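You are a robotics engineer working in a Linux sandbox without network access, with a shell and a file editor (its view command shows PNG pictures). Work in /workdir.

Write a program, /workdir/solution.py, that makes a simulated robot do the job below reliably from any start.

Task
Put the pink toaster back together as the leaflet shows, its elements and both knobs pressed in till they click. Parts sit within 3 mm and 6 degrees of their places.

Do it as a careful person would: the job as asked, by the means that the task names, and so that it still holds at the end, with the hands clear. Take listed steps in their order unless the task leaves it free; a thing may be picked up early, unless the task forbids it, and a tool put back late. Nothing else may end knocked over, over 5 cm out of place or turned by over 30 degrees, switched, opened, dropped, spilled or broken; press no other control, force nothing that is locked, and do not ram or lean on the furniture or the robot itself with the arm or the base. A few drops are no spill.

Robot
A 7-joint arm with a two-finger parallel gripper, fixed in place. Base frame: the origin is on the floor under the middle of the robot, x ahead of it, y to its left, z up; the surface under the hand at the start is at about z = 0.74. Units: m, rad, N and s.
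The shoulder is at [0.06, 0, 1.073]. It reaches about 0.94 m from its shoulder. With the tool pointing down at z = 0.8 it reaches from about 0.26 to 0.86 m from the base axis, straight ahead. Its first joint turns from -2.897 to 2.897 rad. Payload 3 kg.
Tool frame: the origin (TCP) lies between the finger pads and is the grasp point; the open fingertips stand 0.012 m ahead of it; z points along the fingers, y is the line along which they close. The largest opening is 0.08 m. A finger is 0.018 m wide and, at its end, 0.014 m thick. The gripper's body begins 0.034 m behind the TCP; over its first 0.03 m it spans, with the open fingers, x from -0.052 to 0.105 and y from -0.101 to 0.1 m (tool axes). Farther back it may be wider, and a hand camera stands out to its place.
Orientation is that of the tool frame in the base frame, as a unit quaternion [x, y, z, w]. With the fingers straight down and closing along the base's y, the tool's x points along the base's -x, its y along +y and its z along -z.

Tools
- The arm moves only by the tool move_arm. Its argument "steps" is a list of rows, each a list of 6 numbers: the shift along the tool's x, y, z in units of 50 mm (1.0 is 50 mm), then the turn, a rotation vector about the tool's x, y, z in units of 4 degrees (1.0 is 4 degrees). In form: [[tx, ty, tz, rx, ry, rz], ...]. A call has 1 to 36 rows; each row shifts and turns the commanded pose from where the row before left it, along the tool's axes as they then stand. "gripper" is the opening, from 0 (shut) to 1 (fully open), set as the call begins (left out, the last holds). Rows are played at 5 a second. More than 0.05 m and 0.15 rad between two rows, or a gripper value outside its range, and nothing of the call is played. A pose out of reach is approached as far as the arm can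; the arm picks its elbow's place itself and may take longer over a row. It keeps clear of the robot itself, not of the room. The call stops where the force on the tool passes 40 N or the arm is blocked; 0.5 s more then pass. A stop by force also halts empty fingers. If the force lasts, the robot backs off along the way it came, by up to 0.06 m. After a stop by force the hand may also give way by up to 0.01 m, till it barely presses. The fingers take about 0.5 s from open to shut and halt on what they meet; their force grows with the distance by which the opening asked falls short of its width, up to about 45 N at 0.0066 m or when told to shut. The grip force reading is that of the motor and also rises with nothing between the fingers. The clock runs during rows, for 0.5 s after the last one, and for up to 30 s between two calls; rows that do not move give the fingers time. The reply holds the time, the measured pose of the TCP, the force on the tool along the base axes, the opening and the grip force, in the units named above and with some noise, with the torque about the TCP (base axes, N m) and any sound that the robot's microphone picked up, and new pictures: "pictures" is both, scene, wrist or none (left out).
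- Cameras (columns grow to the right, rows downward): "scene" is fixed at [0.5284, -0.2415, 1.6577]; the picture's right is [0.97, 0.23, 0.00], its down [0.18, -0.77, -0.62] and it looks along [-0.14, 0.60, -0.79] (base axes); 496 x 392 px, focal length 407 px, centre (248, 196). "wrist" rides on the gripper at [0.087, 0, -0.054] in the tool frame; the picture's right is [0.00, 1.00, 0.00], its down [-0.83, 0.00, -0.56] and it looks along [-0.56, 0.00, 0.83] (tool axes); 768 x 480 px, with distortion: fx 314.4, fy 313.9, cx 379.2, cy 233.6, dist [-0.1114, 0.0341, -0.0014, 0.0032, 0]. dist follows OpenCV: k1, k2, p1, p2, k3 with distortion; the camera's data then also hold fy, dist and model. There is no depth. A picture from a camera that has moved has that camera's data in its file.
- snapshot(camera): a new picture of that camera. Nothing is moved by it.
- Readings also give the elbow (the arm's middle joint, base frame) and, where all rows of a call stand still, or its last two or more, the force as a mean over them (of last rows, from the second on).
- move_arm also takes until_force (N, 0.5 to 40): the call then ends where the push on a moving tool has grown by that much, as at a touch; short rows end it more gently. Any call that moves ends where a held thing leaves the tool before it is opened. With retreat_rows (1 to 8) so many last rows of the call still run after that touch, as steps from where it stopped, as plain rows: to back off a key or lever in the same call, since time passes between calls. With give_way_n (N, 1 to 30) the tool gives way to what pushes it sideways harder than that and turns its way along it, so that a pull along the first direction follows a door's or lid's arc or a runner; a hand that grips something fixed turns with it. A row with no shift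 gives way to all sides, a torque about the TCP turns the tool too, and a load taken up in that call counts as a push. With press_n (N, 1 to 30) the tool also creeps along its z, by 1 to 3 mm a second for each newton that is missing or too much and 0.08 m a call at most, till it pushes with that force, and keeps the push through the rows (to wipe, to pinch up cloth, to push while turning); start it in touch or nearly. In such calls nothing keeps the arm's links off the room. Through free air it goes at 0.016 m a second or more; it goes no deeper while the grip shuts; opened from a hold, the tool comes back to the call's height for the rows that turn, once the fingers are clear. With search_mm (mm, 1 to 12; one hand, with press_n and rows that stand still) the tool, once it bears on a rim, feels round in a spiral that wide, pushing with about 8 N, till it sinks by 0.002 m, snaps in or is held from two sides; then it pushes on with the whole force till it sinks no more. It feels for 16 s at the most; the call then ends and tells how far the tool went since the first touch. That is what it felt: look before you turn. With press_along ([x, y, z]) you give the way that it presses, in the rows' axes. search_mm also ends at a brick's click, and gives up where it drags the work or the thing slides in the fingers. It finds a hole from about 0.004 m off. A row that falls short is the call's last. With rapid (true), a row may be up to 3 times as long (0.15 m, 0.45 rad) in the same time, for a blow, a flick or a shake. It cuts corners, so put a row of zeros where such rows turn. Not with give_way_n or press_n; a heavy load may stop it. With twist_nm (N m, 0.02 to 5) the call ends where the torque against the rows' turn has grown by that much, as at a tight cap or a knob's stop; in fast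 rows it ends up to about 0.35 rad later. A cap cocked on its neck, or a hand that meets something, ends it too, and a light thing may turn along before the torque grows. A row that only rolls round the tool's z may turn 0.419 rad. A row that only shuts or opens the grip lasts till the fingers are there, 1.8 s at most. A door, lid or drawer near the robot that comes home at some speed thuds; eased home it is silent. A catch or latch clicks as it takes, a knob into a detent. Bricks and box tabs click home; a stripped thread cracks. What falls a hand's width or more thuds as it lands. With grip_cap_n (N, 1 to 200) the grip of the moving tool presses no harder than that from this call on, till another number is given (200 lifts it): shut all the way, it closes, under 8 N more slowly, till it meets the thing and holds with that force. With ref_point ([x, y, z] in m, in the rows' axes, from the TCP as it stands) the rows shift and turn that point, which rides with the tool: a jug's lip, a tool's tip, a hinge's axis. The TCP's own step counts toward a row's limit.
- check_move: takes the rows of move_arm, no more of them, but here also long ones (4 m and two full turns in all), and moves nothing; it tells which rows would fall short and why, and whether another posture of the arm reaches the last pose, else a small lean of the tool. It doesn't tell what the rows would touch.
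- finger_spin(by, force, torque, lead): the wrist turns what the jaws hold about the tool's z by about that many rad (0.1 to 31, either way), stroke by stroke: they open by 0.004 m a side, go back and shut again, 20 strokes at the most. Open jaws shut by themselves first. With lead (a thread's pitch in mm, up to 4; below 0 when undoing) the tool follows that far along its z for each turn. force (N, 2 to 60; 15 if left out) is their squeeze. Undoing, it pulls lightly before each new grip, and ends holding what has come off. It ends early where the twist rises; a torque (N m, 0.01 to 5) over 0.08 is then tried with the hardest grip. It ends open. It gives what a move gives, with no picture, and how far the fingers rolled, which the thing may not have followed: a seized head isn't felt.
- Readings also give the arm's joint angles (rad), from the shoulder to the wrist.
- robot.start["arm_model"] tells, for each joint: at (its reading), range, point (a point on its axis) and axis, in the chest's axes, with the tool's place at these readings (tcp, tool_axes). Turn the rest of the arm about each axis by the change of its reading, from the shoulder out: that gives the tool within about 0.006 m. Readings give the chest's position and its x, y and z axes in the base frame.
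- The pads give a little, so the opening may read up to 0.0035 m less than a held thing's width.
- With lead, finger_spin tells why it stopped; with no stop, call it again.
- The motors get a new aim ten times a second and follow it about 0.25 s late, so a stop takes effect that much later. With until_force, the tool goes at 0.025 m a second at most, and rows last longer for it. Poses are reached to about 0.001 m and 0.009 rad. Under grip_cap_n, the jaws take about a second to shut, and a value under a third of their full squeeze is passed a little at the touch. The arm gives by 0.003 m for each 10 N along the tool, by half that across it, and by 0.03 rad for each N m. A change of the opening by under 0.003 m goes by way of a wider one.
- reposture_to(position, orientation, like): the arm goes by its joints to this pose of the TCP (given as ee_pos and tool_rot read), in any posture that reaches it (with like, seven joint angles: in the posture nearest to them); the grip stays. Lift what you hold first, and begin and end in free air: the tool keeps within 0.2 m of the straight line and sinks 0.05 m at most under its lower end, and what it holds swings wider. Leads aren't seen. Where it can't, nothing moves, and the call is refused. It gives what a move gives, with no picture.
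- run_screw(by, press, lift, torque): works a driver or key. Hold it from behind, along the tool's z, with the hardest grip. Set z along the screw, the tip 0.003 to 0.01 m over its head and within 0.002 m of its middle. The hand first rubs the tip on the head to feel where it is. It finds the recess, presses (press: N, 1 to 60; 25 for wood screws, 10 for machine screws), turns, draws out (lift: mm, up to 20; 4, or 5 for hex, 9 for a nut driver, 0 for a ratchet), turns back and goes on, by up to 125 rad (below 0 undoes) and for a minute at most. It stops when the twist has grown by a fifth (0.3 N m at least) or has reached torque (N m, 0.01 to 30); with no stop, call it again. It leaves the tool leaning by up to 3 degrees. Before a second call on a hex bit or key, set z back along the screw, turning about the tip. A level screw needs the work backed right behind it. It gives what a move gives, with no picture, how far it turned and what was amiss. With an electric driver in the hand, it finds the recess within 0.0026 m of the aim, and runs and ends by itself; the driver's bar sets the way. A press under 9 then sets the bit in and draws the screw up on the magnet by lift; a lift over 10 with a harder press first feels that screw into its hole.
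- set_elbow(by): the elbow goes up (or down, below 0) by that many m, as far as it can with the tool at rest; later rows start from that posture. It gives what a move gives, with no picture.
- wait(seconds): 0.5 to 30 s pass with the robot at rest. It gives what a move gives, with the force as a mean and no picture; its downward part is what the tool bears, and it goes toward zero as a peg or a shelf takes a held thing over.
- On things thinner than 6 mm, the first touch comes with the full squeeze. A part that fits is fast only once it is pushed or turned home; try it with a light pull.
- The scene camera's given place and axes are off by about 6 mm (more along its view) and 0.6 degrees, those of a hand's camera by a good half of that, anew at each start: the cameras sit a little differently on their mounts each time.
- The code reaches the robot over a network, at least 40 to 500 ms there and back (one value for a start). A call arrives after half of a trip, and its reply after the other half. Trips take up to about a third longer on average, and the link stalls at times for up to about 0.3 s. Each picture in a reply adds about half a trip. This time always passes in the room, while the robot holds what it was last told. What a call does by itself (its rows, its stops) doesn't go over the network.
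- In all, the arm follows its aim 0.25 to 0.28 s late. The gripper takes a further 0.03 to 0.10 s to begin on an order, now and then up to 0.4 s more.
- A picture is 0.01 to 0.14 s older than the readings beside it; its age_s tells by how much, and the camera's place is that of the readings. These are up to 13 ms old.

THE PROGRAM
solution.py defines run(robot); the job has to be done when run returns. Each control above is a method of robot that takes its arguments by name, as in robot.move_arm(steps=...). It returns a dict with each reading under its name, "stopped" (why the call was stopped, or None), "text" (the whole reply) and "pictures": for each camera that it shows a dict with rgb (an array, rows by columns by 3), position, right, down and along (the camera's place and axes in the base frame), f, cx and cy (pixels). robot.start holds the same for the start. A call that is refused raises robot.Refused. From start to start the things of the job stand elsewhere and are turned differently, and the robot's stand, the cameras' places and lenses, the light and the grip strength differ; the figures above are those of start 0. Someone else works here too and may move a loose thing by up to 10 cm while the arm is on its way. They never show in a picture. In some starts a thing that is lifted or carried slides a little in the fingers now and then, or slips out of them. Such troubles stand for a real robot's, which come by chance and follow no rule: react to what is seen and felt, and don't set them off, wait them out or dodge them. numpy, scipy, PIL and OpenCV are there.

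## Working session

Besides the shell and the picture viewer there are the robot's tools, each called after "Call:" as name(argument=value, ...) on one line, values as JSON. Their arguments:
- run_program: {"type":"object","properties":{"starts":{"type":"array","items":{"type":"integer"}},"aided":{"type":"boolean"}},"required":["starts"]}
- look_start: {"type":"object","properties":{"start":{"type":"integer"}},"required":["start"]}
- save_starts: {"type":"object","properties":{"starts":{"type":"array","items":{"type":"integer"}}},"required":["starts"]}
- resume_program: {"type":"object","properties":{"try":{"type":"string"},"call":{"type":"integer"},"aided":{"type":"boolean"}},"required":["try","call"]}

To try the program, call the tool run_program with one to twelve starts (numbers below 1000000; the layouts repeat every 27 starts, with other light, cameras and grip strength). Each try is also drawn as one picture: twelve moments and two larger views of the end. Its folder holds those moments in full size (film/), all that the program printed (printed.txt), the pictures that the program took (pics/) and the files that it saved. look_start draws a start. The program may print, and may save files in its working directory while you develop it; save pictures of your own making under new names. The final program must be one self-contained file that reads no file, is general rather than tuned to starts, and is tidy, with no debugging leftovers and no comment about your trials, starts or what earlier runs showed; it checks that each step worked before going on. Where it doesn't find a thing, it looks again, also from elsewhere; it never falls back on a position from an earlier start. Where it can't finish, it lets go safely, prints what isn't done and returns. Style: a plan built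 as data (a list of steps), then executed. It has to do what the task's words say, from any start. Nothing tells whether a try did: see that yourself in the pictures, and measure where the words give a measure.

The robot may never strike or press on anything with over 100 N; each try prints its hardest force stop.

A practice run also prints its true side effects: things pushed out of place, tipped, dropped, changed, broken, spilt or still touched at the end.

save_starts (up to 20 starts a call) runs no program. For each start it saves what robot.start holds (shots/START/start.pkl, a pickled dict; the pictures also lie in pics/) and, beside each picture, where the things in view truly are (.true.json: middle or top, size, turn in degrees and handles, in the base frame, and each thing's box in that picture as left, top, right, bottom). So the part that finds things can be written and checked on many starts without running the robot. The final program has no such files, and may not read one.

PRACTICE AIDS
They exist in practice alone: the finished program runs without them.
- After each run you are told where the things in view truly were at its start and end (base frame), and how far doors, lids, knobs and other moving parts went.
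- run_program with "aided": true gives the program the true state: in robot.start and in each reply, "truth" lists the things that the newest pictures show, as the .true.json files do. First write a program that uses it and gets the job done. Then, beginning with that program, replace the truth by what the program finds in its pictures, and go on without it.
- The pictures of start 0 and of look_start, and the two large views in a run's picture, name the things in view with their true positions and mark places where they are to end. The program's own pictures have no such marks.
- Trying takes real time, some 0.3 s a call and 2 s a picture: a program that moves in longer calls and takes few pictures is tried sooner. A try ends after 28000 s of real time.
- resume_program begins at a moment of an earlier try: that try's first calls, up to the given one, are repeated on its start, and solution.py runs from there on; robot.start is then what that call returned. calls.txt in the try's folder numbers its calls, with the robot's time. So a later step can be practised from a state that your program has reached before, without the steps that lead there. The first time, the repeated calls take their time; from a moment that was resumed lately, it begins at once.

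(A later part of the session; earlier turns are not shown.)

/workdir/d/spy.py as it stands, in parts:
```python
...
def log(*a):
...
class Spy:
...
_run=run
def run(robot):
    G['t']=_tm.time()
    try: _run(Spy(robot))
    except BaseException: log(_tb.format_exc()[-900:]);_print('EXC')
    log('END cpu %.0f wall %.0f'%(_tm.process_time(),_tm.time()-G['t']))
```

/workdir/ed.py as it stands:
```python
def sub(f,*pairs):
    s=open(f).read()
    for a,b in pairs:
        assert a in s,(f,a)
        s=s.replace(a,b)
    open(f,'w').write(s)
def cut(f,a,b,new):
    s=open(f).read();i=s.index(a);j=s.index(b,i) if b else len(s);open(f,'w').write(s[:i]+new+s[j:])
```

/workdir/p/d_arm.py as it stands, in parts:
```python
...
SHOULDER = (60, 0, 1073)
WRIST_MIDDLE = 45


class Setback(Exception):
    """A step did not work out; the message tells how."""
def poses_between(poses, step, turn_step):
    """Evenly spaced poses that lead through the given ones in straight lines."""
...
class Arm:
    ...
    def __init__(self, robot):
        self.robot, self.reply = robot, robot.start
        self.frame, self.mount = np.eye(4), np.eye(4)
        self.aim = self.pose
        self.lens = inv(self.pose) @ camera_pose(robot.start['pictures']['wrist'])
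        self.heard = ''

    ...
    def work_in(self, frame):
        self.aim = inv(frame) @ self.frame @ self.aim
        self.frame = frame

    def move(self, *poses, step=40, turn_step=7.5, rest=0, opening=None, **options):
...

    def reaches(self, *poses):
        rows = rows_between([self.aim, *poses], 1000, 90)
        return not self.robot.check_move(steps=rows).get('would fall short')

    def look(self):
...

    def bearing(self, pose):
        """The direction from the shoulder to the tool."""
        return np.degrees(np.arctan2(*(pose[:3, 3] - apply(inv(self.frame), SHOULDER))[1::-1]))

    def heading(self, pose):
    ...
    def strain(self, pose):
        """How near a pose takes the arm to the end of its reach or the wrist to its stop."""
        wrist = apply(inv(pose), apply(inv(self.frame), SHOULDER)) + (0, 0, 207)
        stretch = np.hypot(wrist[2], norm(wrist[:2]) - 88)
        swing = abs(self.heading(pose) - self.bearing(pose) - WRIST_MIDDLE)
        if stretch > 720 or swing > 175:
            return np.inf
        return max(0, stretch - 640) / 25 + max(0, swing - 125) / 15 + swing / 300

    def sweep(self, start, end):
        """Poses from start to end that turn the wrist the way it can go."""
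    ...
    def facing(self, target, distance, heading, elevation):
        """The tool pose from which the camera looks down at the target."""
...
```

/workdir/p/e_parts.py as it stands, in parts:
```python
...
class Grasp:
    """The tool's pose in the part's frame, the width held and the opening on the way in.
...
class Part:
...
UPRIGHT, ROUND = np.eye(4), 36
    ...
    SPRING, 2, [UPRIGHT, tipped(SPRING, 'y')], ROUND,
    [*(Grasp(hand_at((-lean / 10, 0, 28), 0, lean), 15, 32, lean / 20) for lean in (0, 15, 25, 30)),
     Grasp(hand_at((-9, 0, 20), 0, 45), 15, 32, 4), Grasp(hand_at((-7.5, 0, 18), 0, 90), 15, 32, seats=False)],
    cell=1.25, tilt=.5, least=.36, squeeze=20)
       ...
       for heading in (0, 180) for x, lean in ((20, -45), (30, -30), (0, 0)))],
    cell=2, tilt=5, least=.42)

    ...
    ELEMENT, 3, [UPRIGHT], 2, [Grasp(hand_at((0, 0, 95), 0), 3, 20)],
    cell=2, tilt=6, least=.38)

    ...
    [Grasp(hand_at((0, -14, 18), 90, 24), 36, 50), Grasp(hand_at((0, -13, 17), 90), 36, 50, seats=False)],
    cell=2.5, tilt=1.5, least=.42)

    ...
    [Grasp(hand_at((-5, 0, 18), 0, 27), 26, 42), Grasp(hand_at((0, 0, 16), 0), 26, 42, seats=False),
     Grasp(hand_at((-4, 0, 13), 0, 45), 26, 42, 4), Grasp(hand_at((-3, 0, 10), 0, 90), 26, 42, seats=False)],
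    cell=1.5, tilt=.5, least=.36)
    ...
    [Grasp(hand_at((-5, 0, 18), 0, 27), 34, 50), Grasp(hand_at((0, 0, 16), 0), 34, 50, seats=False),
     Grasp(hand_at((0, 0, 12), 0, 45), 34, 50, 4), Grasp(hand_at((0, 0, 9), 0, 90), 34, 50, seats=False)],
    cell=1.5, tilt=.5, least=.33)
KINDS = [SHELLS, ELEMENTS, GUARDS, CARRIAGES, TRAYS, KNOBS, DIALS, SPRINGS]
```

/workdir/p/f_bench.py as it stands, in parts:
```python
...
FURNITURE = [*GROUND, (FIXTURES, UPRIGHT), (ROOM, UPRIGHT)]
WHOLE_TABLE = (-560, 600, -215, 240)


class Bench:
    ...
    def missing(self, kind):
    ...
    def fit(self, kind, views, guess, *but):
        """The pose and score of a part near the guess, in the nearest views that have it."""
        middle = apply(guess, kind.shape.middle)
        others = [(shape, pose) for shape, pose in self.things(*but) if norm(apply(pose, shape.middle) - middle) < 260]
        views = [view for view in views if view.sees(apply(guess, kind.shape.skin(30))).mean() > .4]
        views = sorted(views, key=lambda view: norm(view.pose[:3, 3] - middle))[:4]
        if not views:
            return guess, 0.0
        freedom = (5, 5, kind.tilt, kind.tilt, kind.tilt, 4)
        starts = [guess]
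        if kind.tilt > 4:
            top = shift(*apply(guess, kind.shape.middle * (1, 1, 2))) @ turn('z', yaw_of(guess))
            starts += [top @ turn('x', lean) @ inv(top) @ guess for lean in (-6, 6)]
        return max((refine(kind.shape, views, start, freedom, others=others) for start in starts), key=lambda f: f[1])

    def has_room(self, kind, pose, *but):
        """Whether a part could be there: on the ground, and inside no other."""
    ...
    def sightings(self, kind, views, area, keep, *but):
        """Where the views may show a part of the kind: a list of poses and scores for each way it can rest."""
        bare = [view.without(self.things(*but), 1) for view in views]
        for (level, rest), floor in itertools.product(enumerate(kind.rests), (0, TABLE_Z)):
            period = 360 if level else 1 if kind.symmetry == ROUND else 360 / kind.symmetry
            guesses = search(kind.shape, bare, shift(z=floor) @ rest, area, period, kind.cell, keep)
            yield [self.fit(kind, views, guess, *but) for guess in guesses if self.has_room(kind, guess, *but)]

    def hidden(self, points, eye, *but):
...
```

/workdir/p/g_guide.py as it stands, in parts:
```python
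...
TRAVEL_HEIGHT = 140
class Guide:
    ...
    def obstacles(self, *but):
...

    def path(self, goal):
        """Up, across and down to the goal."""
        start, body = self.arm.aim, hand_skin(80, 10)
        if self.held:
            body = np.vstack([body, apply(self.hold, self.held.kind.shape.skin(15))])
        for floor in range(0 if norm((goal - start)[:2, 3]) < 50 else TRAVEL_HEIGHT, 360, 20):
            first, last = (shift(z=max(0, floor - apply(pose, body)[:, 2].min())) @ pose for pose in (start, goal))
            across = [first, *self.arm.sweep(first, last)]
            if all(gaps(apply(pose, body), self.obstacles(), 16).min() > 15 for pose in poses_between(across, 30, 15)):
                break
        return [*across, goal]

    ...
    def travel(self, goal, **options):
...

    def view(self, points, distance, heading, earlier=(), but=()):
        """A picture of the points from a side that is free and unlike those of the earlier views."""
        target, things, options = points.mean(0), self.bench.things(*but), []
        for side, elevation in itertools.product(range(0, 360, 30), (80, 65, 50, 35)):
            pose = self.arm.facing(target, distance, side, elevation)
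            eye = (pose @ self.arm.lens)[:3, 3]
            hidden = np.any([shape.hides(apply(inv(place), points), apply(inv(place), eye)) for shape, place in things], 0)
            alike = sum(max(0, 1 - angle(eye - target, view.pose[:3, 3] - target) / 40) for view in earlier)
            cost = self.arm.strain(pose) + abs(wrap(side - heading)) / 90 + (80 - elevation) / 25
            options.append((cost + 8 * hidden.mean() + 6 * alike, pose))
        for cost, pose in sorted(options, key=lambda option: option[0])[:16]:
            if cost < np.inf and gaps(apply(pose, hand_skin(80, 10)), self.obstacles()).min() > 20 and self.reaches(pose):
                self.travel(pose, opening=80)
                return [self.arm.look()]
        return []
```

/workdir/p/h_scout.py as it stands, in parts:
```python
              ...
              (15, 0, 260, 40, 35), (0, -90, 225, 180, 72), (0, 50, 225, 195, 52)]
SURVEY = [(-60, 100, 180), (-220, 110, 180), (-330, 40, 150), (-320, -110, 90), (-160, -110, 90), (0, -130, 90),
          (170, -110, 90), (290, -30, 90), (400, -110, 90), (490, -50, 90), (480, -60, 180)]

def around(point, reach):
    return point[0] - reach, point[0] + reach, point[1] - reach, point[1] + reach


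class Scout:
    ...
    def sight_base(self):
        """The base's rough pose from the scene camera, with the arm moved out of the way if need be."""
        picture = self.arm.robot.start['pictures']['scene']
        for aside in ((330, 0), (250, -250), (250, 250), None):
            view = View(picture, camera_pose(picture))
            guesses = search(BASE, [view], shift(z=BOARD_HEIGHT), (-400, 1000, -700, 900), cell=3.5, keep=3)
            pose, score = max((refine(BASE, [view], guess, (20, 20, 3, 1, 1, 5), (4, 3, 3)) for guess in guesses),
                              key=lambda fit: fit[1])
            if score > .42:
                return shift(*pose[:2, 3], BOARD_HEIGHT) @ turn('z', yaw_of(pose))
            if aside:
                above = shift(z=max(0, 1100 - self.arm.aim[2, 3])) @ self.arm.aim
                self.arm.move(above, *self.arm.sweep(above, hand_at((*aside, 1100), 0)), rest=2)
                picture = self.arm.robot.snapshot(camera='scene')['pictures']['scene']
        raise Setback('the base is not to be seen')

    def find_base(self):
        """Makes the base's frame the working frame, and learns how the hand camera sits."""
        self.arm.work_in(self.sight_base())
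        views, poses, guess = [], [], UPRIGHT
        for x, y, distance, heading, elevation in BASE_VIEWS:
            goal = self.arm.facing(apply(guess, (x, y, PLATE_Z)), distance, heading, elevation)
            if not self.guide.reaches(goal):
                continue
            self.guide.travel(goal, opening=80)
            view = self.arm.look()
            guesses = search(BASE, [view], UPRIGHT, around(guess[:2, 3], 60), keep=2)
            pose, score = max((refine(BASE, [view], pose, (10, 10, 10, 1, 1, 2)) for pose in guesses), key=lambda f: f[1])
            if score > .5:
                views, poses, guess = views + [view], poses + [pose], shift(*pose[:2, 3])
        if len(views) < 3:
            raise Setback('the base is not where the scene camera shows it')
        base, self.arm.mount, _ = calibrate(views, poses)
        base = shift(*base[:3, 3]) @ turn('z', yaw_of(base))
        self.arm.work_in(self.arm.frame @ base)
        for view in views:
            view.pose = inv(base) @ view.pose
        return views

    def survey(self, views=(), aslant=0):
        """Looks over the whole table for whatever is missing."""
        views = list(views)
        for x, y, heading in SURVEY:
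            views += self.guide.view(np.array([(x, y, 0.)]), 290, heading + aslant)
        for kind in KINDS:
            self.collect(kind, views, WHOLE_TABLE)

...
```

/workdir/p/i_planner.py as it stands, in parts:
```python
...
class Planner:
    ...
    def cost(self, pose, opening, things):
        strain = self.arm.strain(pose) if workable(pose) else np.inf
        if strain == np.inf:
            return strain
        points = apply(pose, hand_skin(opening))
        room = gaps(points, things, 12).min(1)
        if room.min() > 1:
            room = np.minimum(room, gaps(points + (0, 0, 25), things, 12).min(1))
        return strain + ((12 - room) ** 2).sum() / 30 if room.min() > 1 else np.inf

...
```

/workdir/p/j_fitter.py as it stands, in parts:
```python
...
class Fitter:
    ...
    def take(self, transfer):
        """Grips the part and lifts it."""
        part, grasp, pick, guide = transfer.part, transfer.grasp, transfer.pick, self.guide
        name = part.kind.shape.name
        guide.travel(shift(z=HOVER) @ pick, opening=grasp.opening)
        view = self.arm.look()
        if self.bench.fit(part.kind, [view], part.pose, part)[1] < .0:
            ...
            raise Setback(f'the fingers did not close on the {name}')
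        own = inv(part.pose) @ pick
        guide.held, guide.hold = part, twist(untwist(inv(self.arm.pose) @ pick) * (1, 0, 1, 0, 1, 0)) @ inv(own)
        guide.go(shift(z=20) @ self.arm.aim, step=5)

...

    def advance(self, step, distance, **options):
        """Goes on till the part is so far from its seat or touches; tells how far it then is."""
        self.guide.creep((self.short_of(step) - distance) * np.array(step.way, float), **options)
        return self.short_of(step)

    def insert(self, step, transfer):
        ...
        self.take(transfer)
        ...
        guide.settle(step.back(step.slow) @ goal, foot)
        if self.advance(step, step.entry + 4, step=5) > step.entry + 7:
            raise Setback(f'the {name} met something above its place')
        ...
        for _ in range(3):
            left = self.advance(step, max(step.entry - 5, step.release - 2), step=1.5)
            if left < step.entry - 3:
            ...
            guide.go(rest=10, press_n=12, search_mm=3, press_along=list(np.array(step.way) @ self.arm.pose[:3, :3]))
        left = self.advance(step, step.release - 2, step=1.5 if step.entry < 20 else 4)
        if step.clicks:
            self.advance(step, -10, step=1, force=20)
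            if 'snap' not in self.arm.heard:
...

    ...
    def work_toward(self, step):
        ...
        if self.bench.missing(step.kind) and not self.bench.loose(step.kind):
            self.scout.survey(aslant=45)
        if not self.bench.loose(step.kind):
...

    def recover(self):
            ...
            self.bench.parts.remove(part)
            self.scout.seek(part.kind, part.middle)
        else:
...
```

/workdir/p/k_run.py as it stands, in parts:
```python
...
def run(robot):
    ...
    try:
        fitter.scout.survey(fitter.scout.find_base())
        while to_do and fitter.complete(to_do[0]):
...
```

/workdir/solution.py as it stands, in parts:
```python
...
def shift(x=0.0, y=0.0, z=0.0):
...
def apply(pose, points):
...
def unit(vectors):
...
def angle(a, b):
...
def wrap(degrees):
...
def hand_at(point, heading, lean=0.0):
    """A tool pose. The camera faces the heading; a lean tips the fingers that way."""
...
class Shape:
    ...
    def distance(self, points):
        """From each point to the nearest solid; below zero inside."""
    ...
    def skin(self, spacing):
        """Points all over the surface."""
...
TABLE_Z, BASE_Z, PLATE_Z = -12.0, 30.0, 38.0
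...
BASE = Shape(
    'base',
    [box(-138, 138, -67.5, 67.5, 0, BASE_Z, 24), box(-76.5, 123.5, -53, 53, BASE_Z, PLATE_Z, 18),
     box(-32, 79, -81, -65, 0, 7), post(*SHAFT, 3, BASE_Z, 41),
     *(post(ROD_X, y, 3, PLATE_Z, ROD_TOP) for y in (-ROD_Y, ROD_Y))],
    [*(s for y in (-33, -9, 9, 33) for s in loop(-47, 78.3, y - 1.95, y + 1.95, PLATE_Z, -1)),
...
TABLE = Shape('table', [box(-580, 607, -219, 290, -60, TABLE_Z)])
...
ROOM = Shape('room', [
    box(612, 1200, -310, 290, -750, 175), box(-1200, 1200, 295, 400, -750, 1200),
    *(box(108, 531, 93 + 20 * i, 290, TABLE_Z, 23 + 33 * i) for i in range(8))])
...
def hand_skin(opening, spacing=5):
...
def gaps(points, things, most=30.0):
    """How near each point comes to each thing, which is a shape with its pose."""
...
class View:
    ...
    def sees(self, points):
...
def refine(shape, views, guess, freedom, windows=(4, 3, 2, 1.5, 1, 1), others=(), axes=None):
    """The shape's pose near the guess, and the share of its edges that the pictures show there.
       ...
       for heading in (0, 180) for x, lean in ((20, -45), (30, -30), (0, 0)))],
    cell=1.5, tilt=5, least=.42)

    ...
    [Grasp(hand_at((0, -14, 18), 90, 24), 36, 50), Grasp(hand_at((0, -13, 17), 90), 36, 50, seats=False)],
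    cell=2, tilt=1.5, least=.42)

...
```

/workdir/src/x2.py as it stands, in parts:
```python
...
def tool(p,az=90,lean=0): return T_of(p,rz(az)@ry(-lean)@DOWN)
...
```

```bash
cd /workdir; python - <<'E'
from ed import *
sub('p/e_parts.py',("cell=2, tilt=5, least=.42","cell=1.5, tilt=5, least=.4"),("cell=2, tilt=6, least=.38","cell=1.5, tilt=6, least=.36"),("cell=2.5, tilt=1.5","cell=2, tilt=1.5"),
("""    [*(Grasp(hand_at((-lean / 10, 0, 28), 0, lean), 15, 32, lean / 20) for lean in (0, 15, 25, 30)),
""","""    [*(Grasp(hand_at((-lean / 10, 0, 28), 0, lean), 15, 32, abs(lean) / 20) for lean in (0, 15, 25, 33, -30, -45)),
"""),
("     Grasp(hand_at((-4, 0, 13), 0, 45), 26, 42, 4), ","     Grasp(hand_at((0, 0, 19), 0, -40), 26, 42, 2, seats=False),\n     Grasp(hand_at((-4, 0, 13), 0, 45), 26, 42, 4), "),
("     Grasp(hand_at((0, 0, 12), 0, 45), 34, 50, 4), ","     Grasp(hand_at((0, 0, 19), 0, -40), 34, 50, 2, seats=False),\n     Grasp(hand_at((0, 0, 12), 0, 45), 34, 50, 4), "))
sub('p/f_bench.py',("""        return max((refine(kind.shape, views, start, freedom, others=others) for start in starts), key=lambda f: f[1])
""","""        pose, score = best(refine(kind.shape, views, start, freedom, others=others) for start in starts)
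        if kind.symmetry == ROUND or score < .25:
            return pose, score
        along = np.eye(3)[np.argmax(kind.shape.high - kind.shape.low)]
        slid, _ = best(refine(kind.shape, views, pose @ shift(*along * way), freedom, (1.5,), others)
                       for way in range(-40, 41, 4))
        return best([(pose, score), refine(kind.shape, views, slid, freedom, (2, 1.5, 1, 1), others)])
"""),
("""        for (level, rest), floor in itertools.product(enumerate(kind.rests), (0, TABLE_Z)):
            period = 360 if level else""","""        for rest, floor in itertools.product(kind.rests[:1] + kind.rests[:0:-1], (0, TABLE_Z)):
            period = 360 if rest[2, 2] < .9 else"""),
("WHOLE_TABLE = (-560, 600, -215, 240)\n",'''WHOLE_TABLE = (-520, 600, -215, 240)


def best(fits):
    return max(fits, key=lambda fit: fit[1])
'''))
sub('p/d_arm.py',("""        wrist = apply(inv(pose), apply(inv(self.frame), SHOULDER)) + (0, 0, 207)
        stretch = np.hypot(wrist[2], norm(wrist[:2]) - 88)
""","""        stretch = norm(self.forearm(pose)[0] - self.shoulder)
"""),
("""    def bearing(self, pose):
        \"\"\"The direction from the shoulder to the tool.\"\"\"
        return np.degrees(np.arctan2(*(pose[:3, 3] - apply(inv(self.frame), SHOULDER))[1::-1]))
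""","""    def forearm(self, pose):
        \"\"\"Points along the middle of the forearm, from the wrist on, as low as it may come.\"\"\"
        wrist = apply(pose, (*88 * unit(apply(inv(pose), self.shoulder)[:2]), -207))
        return wrist + np.arange(0, 260, 50)[:, None] * unit(self.shoulder - wrist)

    def bearing(self, pose):
        \"\"\"The direction from the shoulder to the tool.\"\"\"
        return np.degrees(np.arctan2(*(pose[:3, 3] - self.shoulder)[1::-1]))
"""),
("        self.frame, self.mount = np.eye(4), np.eye(4)\n","        self.frame, self.mount, self.shoulder = np.eye(4), np.eye(4), np.array(SHOULDER, float)\n"),
("        self.frame = frame\n","        self.frame, self.shoulder = frame, apply(inv(frame), SHOULDER)\n"),
("WRIST_MIDDLE = 45\n","WRIST_MIDDLE = 45\nFOREARM_RADIUS = 58\n"))
cut('p/g_guide.py',"    def path(","    def reaches",'''    def room(self, pose, body, things, most):
        """How near each thing comes to the body, which rides with the tool, or to the forearm."""
        forearm = gaps(self.arm.forearm(pose), things, most + FOREARM_RADIUS).min(1) - FOREARM_RADIUS
        return np.minimum(gaps(apply(pose, body), things, most).min(1), forearm)

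    def path(self, goal):
        """Up, across and down to the goal."""
        start, body, things = self.arm.aim, hand_skin(80, 10), self.obstacles()
        if self.held:
            body = np.vstack([body, apply(self.hold, self.held.kind.shape.skin(15))])
        for floor in range(0 if norm((goal - start)[:2, 3]) < 50 else TRAVEL_HEIGHT, 360, 20):
            first, last = (shift(z=max(0, floor - apply(pose, body)[:, 2].min())) @ pose for pose in (start, goal))
            across = [first, *self.arm.sweep(first, last)]
            if all(self.room(pose, body, things, 16).min() > 15 for pose in poses_between(across, 30, 15)):
                break
        return [*across, goal]

''')
cut('p/g_guide.py',"    def view(",None,'''    def view(self, points, distance, earlier=(), but=(), floor=0):
        """A picture of the points from a side that is free and unlike those of the earlier views, if there is one."""
        target, heading, options = points.mean(0), self.arm.heading(self.arm.aim), []
        for side, elevation, far in itertools.product(range(0, 360, 30), (105, 80, 65, 50, 35), (1, 1.35, 1.8)):
            pose = self.arm.facing(target, min(far * distance, 400), side, elevation)
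            cost = self.arm.strain(pose) + abs(wrap(side - heading)) / 120 + abs(75 - elevation) / 20 + 4 * (far - 1)
            if cost < np.inf and pose[2, 3] > floor:
                eye = (pose @ self.arm.lens)[:3, 3]
                alike = sum(max(0, 1 - angle(eye - target, view.pose[:3, 3] - target) / 35) for view in earlier)
                options.append((cost + 10 * self.bench.hidden(points, eye, *but).mean() + 6 * alike, pose))
        clear = (pose for _, pose in sorted(options, key=lambda option: option[0])
                 if self.room(pose, hand_skin(80, 10), self.obstacles(), 21).min() > 20)
        for pose in itertools.islice(clear, 8):
            if self.reaches(pose):
                self.travel(pose, opening=80)
                return [self.arm.look()]
        return []
''')
cut('p/i_planner.py',"        points = apply(pose, hand_skin(opening))","        return strain +","""        room = self.guide.room(pose, hand_skin(opening), things, 12)
        if room.min() > 1:
            room = np.minimum(room, self.guide.room(shift(z=25) @ pose, hand_skin(opening), things, 12))
""")
cut('p/h_scout.py',"SURVEY = [","def around","\n\n")
sub('p/h_scout.py',("""max((refine(BASE, [view], guess, (20, 20, 3, 1, 1, 5), (4, 3, 3)) for guess in guesses),
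                              key=lambda fit: fit[1])""","best(refine(BASE, [view], guess, (20, 20, 3, 1, 1, 5), (4, 3, 3)) for guess in guesses)"),
("max((refine(BASE, [view], pose, (10, 10, 10, 1, 1, 2)) for pose in guesses), key=lambda f: f[1])","best(refine(BASE, [view], pose, (10, 10, 10, 1, 1, 2)) for pose in guesses)"),
("cell=3.5, keep=3","cell=3.5, keep=5"),("score > .42:","score > .38:"))
cut('p/h_scout.py',"    def survey(",None,'''    def sightlines(self, points, view):
        """Which of the points a view shows well."""
        eye = view.pose[:3, 3]
        steep = unit(eye - points)[:, 2] > .6
        return view.sees(points) & steep & (norm(eye - points, axis=1) < 420) & ~self.bench.hidden(points, eye)

    def cover(self, views, area, height, times):
        """Takes pictures till all of the area that is in reach has been seen so many times at that height."""
        points = np.array(list(itertools.product(np.arange(*area[:2], 25), np.arange(*area[2:], 25), [height])))
        points = points[(norm((points - self.arm.shoulder)[:, :2], axis=1) < 900) & (TABLE.distance(points * (1, 1, 0)) < 15)]
        points = points[gaps(points, [(ROOM, UPRIGHT), *self.bench.things()]).min(0) > 6]
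        wanted = times - sum(self.sightlines(points, view) for view in views) + np.zeros(len(points))
        for _ in range(14):
            open_points = points[wanted > 0]
            near = norm(open_points[:, None] - open_points, axis=2) < 90
            if near.sum(1).max(initial=0) < 3:
                break
            group = open_points[near[np.argmax(near.sum(1) - norm(open_points - self.arm.aim[:3, 3], axis=1) / 25)]]
            earlier = [view for view in views if self.sightlines(group, view).mean() > .5]
            new = self.guide.view(group, 280 - height / 2, earlier, floor=170)
            seen = self.sightlines(points, new[0]) if new else np.zeros(len(points), bool)
            if not (seen & (wanted > 0)).any():
                wanted[(points[:, None] == group).all(2).any(1)] = 0
            views += new
            wanted -= seen

    def survey(self, area=WHOLE_TABLE, views=(), kinds=KINDS):
        """Looks over an area for whatever is missing, then again wherever it could still be hidden."""
        views = list(views)
        self.cover(views, area, 5, 2)
        for again in (False, True):
            for kind in kinds:
                if self.bench.missing(kind) and again:
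                    self.cover(views, area, kind.shape.high[2] * .8 - 12, 3)
                if self.bench.missing(kind):
                    self.collect(kind, views, area)

    def collect(self, kind, views, area):
        """Adds the missing parts of a kind that the views show; doubtful ones get a closer look."""
        doubtful = []
        for sightings in self.bench.sightings(kind, views, area, 3 + 2 * kind.count):
            for pose, score in sorted(sightings, key=lambda fit: -fit[1]):
                if score < kind.least + .07:
                    doubtful.append((pose, score))
                elif self.bench.missing(kind) and self.bench.has_room(kind, pose):
                    self.bench.parts.append(Part(kind, pose))
            if not self.bench.missing(kind):
                return
        for pose, score in sorted(doubtful, key=lambda fit: -fit[1])[:3]:
            if self.bench.missing(kind) and score > kind.least - .1 and self.bench.has_room(kind, pose):
                self.bench.parts.append(Part(kind, pose))
                self.inspect(self.bench.parts[-1])

    def close_views(self, part):
        shape, views = part.kind.shape, []
        for _ in range(2):
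            views += self.guide.view(apply(part.pose, shape.skin(30)), 150 + .55 * norm(shape.high - shape.low), views, [part])
        return views

    def inspect(self, part):
        """Measures a loose part from close by; it is struck off the bench if it is not there."""
        kind, views = part.kind, self.close_views(part)
        fits = [self.bench.fit(kind, views, part.pose, part)]
        if fits[0][1] < kind.least + .12:
            fits += sum(self.bench.sightings(kind, views, around(part.middle, 35), 1, part), [])
        pose, score = best(fits)
        if score > kind.least:
            part.pose = pose
        else:
            self.bench.parts.remove(part)
        return score > kind.least

    def seek(self, kind, area):
        """Looks for a missing part in the area, then everywhere."""
        for area in (area, WHOLE_TABLE):
            if self.bench.missing(kind):
                self.survey(area, kinds=[kind])

    def locate(self, part):
        """The part, freshly measured."""
        if not self.inspect(part):
            self.seek(part.kind, around(part.middle, 130))
            raise Setback(f'the {part.kind.shape.name} is not where it was')
        return part
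''')
sub('p/j_fitter.py',("def advance(self, step, distance, **options):","def advance(self, step, distance, pace, force=7):"),("np.array(step.way, float), **options)","np.array(step.way, float), pace, force)"),
("step.entry + 4, step=5)","step.entry + 4, 5)"),("step.release - 2), step=1.5)","step.release - 2), 1.5)"),("step.release - 2, step=1.5 if","step.release - 2, 1.5 if"),("-10, step=1, force=20","-10, 1, force=20"),
("self.scout.survey(aslant=45)","self.scout.seek(step.kind, WHOLE_TABLE)"),
("self.scout.seek(part.kind, part.middle)","ends = np.array([part.middle, self.taken_from])\n            self.scout.seek(part.kind, np.c_[ends.min(0) - 100, ends.max(0) + 100][:2].ravel())"),
("        own = inv(part.pose) @ pick\n","        own, self.taken_from = inv(part.pose) @ pick, part.middle\n"))
sub('p/k_run.py',("survey(fitter.scout.find_base())","survey(views=fitter.scout.find_base())"))
sub('d/spy.py',("    try: _run(Spy(robot))\n","    import cProfile,pstats,io;pf=cProfile.Profile();cv2.setNumThreads(1)\n    try: pf.runcall(_run,Spy(robot))\n"),
("    log('END","    o=io.StringIO();pstats.Stats(pf,stream=o).sort_stats('cumtime').print_stats(45);open('prof.txt','w').write(o.getvalue())\n    log('END"),("[-900:]","[-400:]"))
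E
./build.sh d/spy.py; python -c "exec(open('solution.py').read())"
```

```text
(no output)
```

Call:
run_program(starts=[29,47], aided=true)

```text
start 29: the program ran to its end; ended at 506 s after 284 calls; force stops 0; side effects: none; picture: runs/014_start29/film.png
truly, at the start (base frame, m): copper spring middle [0.614, 0.391, 0.767], turned 87.0 degrees; copper spring middle [0.445, 0.263, 0.767], turned 38.0 degrees; bread carriage middle [0.475, -0.082, 0.773], turned -90.0 degrees; wire guard middle [0.615, -0.11, 0.79], turned 0.0 degrees; wire guard middle [0.615, -0.18, 0.79], turned 0.0 degrees; pink toaster shell middle [0.633, 0.545, 0.817], turned -90.0 degrees; crumb tray middle [0.495, 0.567, 0.762], turned 0.0 degrees; heating element middle [0.615, 0.043, 0.801], turned 0.0 degrees; heating element middle [0.615, 0.0, 0.801], turned 0.0 degrees; heating element middle [0.615, -0.043, 0.801], turned 0.0 degrees; red lever knob middle [0.429, 0.358, 0.762], turned -172.0 degrees; cream dial middle [0.499, 0.082, 0.761], turned 74.0 degrees; toaster parts board middle [0.562, 0.225, 0.754], turned -90.0 degrees; toaster base middle [0.62, 0.233, 0.81], turned -90.0 degrees; toaster leaflet middle [0.815, -0.085, 0.873], turned -90.0 degrees
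truly, at the end (base frame, m): copper spring middle [0.606, 0.132, 0.805], turned 11.0 degrees; bread carriage middle [0.627, 0.17, 0.832], turned -90.0 degrees; wire guard middle [0.648, 0.218, 0.82], turned 90.0 degrees; wire guard middle [0.606, 0.218, 0.82], turned 90.0 degrees; pink toaster shell middle [0.633, 0.545, 0.817], turned -90.0 degrees; heating element middle [0.615, 0.044, 0.801], turned 0.0 degrees; heating element middle [0.615, 0.001, 0.801], turned 0.0 degrees; heating element middle [0.615, -0.042, 0.801], turned 0.0 degrees; red lever knob middle [0.429, 0.358, 0.762], turned -172.0 degrees; cream dial middle [0.499, 0.082, 0.761], turned 74.0 degrees; toaster parts board middle [0.562, 0.225, 0.754], turned -90.0 degrees; toaster base middle [0.62, 0.233, 0.81], turned -90.0 degrees; toaster leaflet middle [0.815, -0.085, 0.873], turned -90.0 degrees
middle element: there is no way to take the element
EXC

start 47: the program ran to its end; ended at 629 s after 326 calls; force stops 0; side effects: toaster guard0 is still touched; toaster guard1 is still touched; toaster element1 is still touched; picture: runs/014_start47/film.png
truly, at the start (base frame, m): copper spring middle [0.226, 0.585, 0.767], turned -164.0 degrees; copper spring middle [0.264, 0.608, 0.755], turned 172.0 degrees; bread carriage middle [0.429, 0.101, 0.773], turned -45.0 degrees; wire guard middle [0.548, 0.18, 0.79], turned 45.0 degrees; wire guard middle [0.653, 0.033, 0.753], turned 178.0 degrees; pink toaster shell middle [0.098, 0.656, 0.817], turned -45.0 degrees; crumb tray middle [-0.016, 0.574, 0.762], turned 45.0 degrees; heating element middle [0.44, 0.288, 0.801], turned 45.0 degrees; heating element middle [0.47, 0.258, 0.801], turned 45.0 degrees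; heating element middle [0.501, 0.228, 0.801], turned 45.0 degrees; red lever knob middle [0.329, 0.23, 0.762], turned -66.0 degrees; cream dial middle [0.106, 0.462, 0.761], turned -71.0 degrees; toaster base middle [0.309, 0.426, 0.81], turned -45.0 degrees; toaster parts board middle [0.274, 0.38, 0.754], turned -45.0 degrees; toaster leaflet middle [0.672, 0.339, 0.873], turned -45.0 degrees
truly, at the end (base frame, m): bread carriage middle [0.358, 0.387, 0.832], turned -45.0 degrees; wire guard middle [0.34, 0.436, 0.82], turned 135.0 degrees; wire guard middle [0.309, 0.406, 0.82], turned -45.0 degrees; pink toaster shell middle [0.098, 0.656, 0.817], turned -45.0 degrees; crumb tray middle [-0.016, 0.574, 0.762], turned 45.0 degrees; heating element middle [0.439, 0.29, 0.801], turned 45.0 degrees; heating element middle [0.32, 0.427, 0.841], turned 135.0 degrees; heating element middle [0.499, 0.23, 0.801], turned 45.0 degrees; red lever knob middle [0.329, 0.23, 0.762], turned -66.0 degrees; cream dial middle [0.106, 0.462, 0.761], turned -70.0 degrees; toaster base middle [0.309, 0.426, 0.81], turned -45.0 degrees; toaster parts board middle [0.274, 0.38, 0.754], turned -45.0 degrees; toaster leaflet middle [0.672, 0.339, 0.873], turned -45.0 degrees
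truly, parts that move: top dresser drawer slides from 0 (shut) to 475 (open) mm: 0 at the start, 0 to 0 on the way, 0 at the end
middle element: the element did not click
EXC
```

```bash
cd /workdir; cat > lg.sh <<'E'
#!/bin/sh
# lg.sh START FROM_STEP [N]
d=$(ls -d runs/*_start$1 | tail -1)
sed -n "/== STEP $2/,\$p" $d/log.txt | grep -v -e 'travel<view' -e 'PIC [0-9]* \(inspect\|is_seated\|cover\)' -e 'FIT inspect' | cut -c1-${W:-190} | head -${3:-200}
E
chmod +x lg.sh; grep -c 'PIC.*cover' runs/014_start47/log.txt; ./lg.sh 47 'back guard' | grep -v settle; ./lg.sh 29 'middle el' 20; head -50 runs/014_start47/prof.txt | tail -44 | cut -c1-130 | awk '{print $1,$2,$4,$6}' | tr '\n' ';'
```

```text
12
== STEP back guard cpu 129 wall 353
INSPECT True guard [344 -12 38] y90 t0 true+[0.2 0.2 0.5] y90 t0
PLAN guard seat 1 g1 [355 -12 76] h90 l-0 -> [16 33 106] h180 l0
177 t358 travel<take [356.3 -13. 119.8] h90 l-0 e[0.8 -1.2 -1.1] F[0 0 0] w10.8
178 PIC 39 take
FIT take 0.65 guard [343 -12 38] y90 t0 true+[0.4 0.1 0.7] y90 t0 d [-0.2 0. -0.2]
180 t363 creep<take [355.4 -12.3 76.6] h90 l-0 e[-0. -0.4 0.6] F[0 0 0] w10.8
181 t364 grip<take [355.3 -12.3 76.8] h90 l-0 F[0 0 0] w2.1
182 t366 take<insert [356.6 -11.8 96.1] h90 l-0 e[1.2 0.3 -0.3] F[0 -1 0] w2.1
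183 t371 travel<insert [12.7 35.7 170.7] h180 l-0 e[-3.3 2.7 -1.2] F[0 0 -1] w2.1
184 PIC 40 insert HELD guard [12 24 132] y180 t0 true+[-0.2 -0.3 -0.6] y-180 t0
190 t381 creep<advance [16.9 32.5 118.8] h180 l-0 e[1.3 -0.2 -0.7] F[0 -1 -1] w2.1
194 t386 creep<advance [16.3 33.6 110.6] h180 l0 e[0.9 0.3 0.5] F[0 0 -1] w2.1
195 t388 creep<advance [15.7 34.2 106.7] h180 l-0 e[0.1 0.8 2.2] F[0 -1 3] w2.1
196 t389 let_go<insert [15.7 34.2 106.7] h180 l0 e[0. 0. 0.] F[0 0 1] w2.1
197 t391 grip<let_go [15.8 34.2 106.9] h180 l-0 F[0 0 0] w10.2
198 t393 insert<work_toward [14.8 35.7 146.7] h180 l-0 e[-0.9 1.5 -0.1] F[0 1 0] w10.2
FIT is_seated 0.60 guard [16 20 68] y0 t2 true+[-0.9 1.4 0.4] y-180 t0 d [0.4 -2.3 -0. ]
== STEP front guard cpu 137 wall 398
INSPECT True guard [521 -42 2] y44 t90 true+[0.8 0.6 -0.8] y-137 t90
PLAN guard seat 1 None
PLAN guard park 10 None
PLAN guard park 60 g8 [499 -63 12] h224 l-30 -> [410 -160 92] h-0 l60
213 t431 travel<take [498.4 -64.5 56. ] h223 l-30 e[-0.9 -2. -0.9] F[1 0 0] w79.8
214 PIC 45 take
FIT take 0.66 guard [521 -42 1] y44 t90 true+[0.8 0.4 -0.1] y-137 t90 d [0. 0.2 -0.5]
217 t437 creep<take [499.8 -62.4 12.6] h223 l-30 e[0.2 0.2 0.6] F[0 0 1] w79.8
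218 t439 grip<take [499.8 -62.5 12.7] h223 l-30 F[0 0 0] w75.6
219 t441 take<set_down [499.9 -62.6 31.2] h223 l-30 e[0.2 -0.1 -1.1] F[0 0 0] w75.6
221 t452 travel<set_down [410.9 -162. 115.2] h0 l60 e[1.4 -2. -1.2] F[0 0 -1] w75.6
222 t453 creep<set_down [410. -161.3 97.7] h0 l60 e[0.2 -0.7 0.7] F[0 0 0] w75.6
223 t455 creep<set_down [410.8 -162. 96.8] h-0 l60 e[0.9 -1.3 9.6] F[0 0 -1] w75.6 stopped in row 4: the arm was blocked (hand on something outside)
224 t457 creep<set_down [410.9 -162.3 96.9] h-0 l60 e[1. -1.5 9.7] F[-1 0 -1] w75.6 stopped in row 4: the arm was blocked (hand on something outside)
225 t458 let_go<set_down [410.7 -162.3 96.8] h-0 l60 e[-0.2 -0.1 -0.1] F[0 0 -1] w75.6
226 t460 grip<let_go [410.3 -162.3 96.8] h-0 l60 F[0 0 0] w80.1
227 t461 set_down<park [409.3 -161.4 135.8] h-0 l60 e[-1.3 0.9 -1. ] F[-1 0 0] w80.1
short row 2, 3 (row 2: joint 5, 6 at its end (1 is at the shoulder); short by 0.031 m and 0.785 rad; another posture
short row 2, 3 (row 2: joint 5, 6 at its end (1 is at the shoulder); short by 0.03 m and 0.82 rad; another posture o
short row 2, 3 (row 2: joint 5, 6 at its end (1 is at the shoulder); short by 0.023 m and 0.524 rad; another posture
short row 3, 4 (row 3: joint 5, 6 at its end (1 is at the shoulder); short by 0.026 m and 0.838 rad; another posture
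short row 2, 3 (row 2: joint 5, 6 at its end (1 is at the shoulder); short by 0.029 m and 0.768 rad; another posture
short row 2, 3 (row 2: joint 5, 6 at its end (1 is at the shoulder); short by 0.02 m and 0.524 rad; another posture
INSPECT True guard [423 -161 62] y-22 t90 true+[-0.3 0.4 0.5] y-113 t90
PLAN guard seat 1 None
PLAN guard seat 1 ['knob'] None
short row 2, 3 (row 2: the arm would meet the robot's body; short by 0.207 m and 0.297 rad; another posture of the a
short row 2, 3 (row 2: the arm would meet the robot's body; short by 0.207 m and 0.297 rad; another posture of the a
short row 2, 3 (row 2: the arm would meet the robot's body; short by 0.178 m and 0.262 rad; another posture of the a
short row 2, 3 (row 2: the arm would meet the robot's body; short by 0.178 m and 0.262 rad; another posture of the a
PLAN guard park 10 g2 [422 -125 82] h90 l-45 -> [-103 -150 74] h210 l45
250 t491 travel<take [422.6 -123.2 127.6] h90 l-45 e[0.1 2. 0.8] F[0 0 -1] w44.1
251 PIC 48 take
FIT take 0.54 guard [422 -161 61] y-77 t90 true+[0.1 0.1 1.3] y-113 t90 d [-0.5 0.4 -0.6]
253 t495 creep<take [422.6 -124.5 81.6] h90 l-45 e[0.3 0.8 -0.1] F[0 0 0] w44.1
254 t497 grip<take [422.6 -124.4 81.9] h90 l-45 F[0 0 0] w26.3
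255 t498 take<set_down [422.7 -125.4 101.4] h90 l-45 e[0.2 -0.6 -0.3] F[0 0 0] w26.3
256 t506 travel<set_down [-103.8 -150.1 100.1] h210 l45 e[-1.3 -0.2 0.2] F[0 0 -1] w26.3
257 t508 creep<set_down [-102.6 -148.7 82.2] h210 l45 e[0.4 1.3 1.2] F[0 0 -1] w26.3
258 t510 creep<set_down [-102.3 -149.8 75. ] h210 l45 e[0.5 -0.2 3.7] F[0 -1 1] w26.3 stopped in row 7: TOUCH
259 t512 creep<set_down [-102.3 -149.7 75. ] h210 l45 e[0.6 -0.1 3.7] F[1 0 3] w26.3 stopped in row 3: TOUCH
260 t513 let_go<set_down [-102.3 -149.7 75. ] h210 l45 e[0. 0. 0.] F[0 0 0] w26.3
261 t515 grip<let_go [-102.3 -150. 74.9] h210 l45 F[0 0 0] w34.3
262 t517 set_down<park [-102.3 -150.7 112.9] h210 l45 e[-0. -1. -2.1] F[0 -1 0] w34.3
INSPECT True guard [-119 -160 38] y-150 t0 true+[-0.7 0.4 0.5] y30 t0
PLAN guard seat 1 g0 [-113 -171 76] h210 l-0 -> [16 -33 106] h180 l0
271 t534 travel<take [-113.6 -170.8 120.3] h210 l-0 e[-0.9 -0.2 -0.7] F[0 0 0] w11.1
272 PIC 51 take
FIT take 0.55 guard [-119 -160 38] y-150 t1 true+[-0.5 0.2 0.4] y30 t0 d [0.1 0.3 0. ]
276 t542 creep<take [-113.3 -169.5 75.9] h210 l-0 e[-0.4 1.2 -0.6] F[0 0 1] w11.1
277 t543 grip<take [-113.3 -169.5 75.9] h210 l-0 F[0 0 0] w2.0
278 t545 take<insert [-113. -169.9 95.6] h210 l-0 e[0.1 0.1 -0.6] F[-1 0 -1] w2.0
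279 t548 travel<insert [17.5 -33.4 170.7] h180 l-0 e[1.9 -0.4 -0.2] F[0 0 -1] w2.0
280 PIC 52 insert HELD guard [18 -21 133] y-180 t0 true+[0.1 -0.3 -0.6] y0 t0
284 t556 creep<advance [15.2 -32.9 117.8] h180 l-0 e[0.1 0.1 -0.3] F[1 0 0] w2.0
289 t563 creep<advance [15.2 -33.4 108.7] h180 l0 e[-1. 0.1 -0.1] F[0 1 0] w2.0
290 t565 creep<advance [14.9 -33.3 105.5] h180 l0 e[-1. 0.2 1.5] F[0 -1 3] w2.0
291 t566 let_go<insert [14.8 -33.3 105.5] h180 l-0 e[-0.1 -0. 0. ] F[3 0 1] w2.0
292 t568 grip<let_go [13.5 -33.6 105.8] h180 l-0 F[1 0 0] w10.1
293 t570 insert<work_toward [14.5 -34.6 145.1] h180 l-0 e[0. -1.2 -0.5] F[0 0 0] w10.1
FIT is_seated 0.58 guard [16 -23 68] y-0 t2 true+[-0.7 1.6 0.1] y0 t0 d [0.2 -2.9 0.3]
== STEP middle element cpu 165 wall 538
INSPECT True element [228 -15 33] y90 t2 true+[3.4 4.3 16.2] y90 t7
PLAN element seat 1 g0 [226 -15 79] h90 l0 -> [12 0 125] h180 l0
308 t596 travel<take [228.8 -15.2 124.7] h90 l0 e[2.5 0.2 1. ] F[0 0 0] w19.7
309 PIC 57 take
FIT take 0.45 element [232 -15 33] y90 t6 true+[-0.9 3.8 16.1] y90 t7 d [7.5 0.4 0.3]
311 t600 creep<take [226.3 -13.7 77.6] h90 l0 e[0. 1.7 -0.9] F[-1 1 0] w19.7
312 t602 grip<take [229.7 -13.5 78.3] h90 l0 F[7 0 2] w2.3
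313 t604 take<insert [226.4 -16.7 97.9] h90 l-0 e[0.1 -1.8 -0.3] F[0 0 -2] w2.2
314 t609 travel<insert [8.9 1.7 217.5] h180 l-0 e[-0.9 1.7 1. ] F[0 0 -1] w2.2
315 PIC 58 insert HELD element [11 2 173] y180 t0 true+[-4.5 0.1 -15.9] y-180 t1
321 t620 creep<advance [9.3 0.4 135.8] h180 l-0 e[0.2 -0.1 -1.2] F[0 0 0] w2.2
324 t624 creep<advance [9.6 0.4 127.1] h180 l0 e[-0.5 0.3 -0.7] F[0 0 0] w2.2
325 t626 creep<advance [10.5 -0.4 122.3] h180 l0 e[0.6 -0.5 -0.7] F[0 0 0] w2.2
326 t628 creep<advance [10.4 1.4 118.5] h180 l0 e[0.3 1.4 3.6] F[1 -3 10] w2.2
!! middle element: the element did not click
113, in runcall return func(*args, **kw) File "solution.py", line 1316, in run while to_do and fitter.complete(to_do[0]): ~~~~~~~~~~~~~~~^^^^^^^^^^ File "solution.py", line 1358, in w out=ol
END cpu 169 wall 582
== STEP middle element cpu 139 wall 453
INSPECT True element [190 -13 50] y90 t5 true+[0.1 0.8 -0.3] y90 t5
PLAN element seat 1 None
PLAN element seat 1 ['dial'] None
PLAN element park 60 None
!! middle element: there is no way to take the element
113, in runcall return func(*args, **kw) File "solution.py", line 1316, in run while to_do and fitter.complete(to_do[0]): ~~~~~~~~~~~~~~~^^^^^^^^^^ File "solution.py", line 1358, in w out=ol
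END cpu 144 wall 464
```

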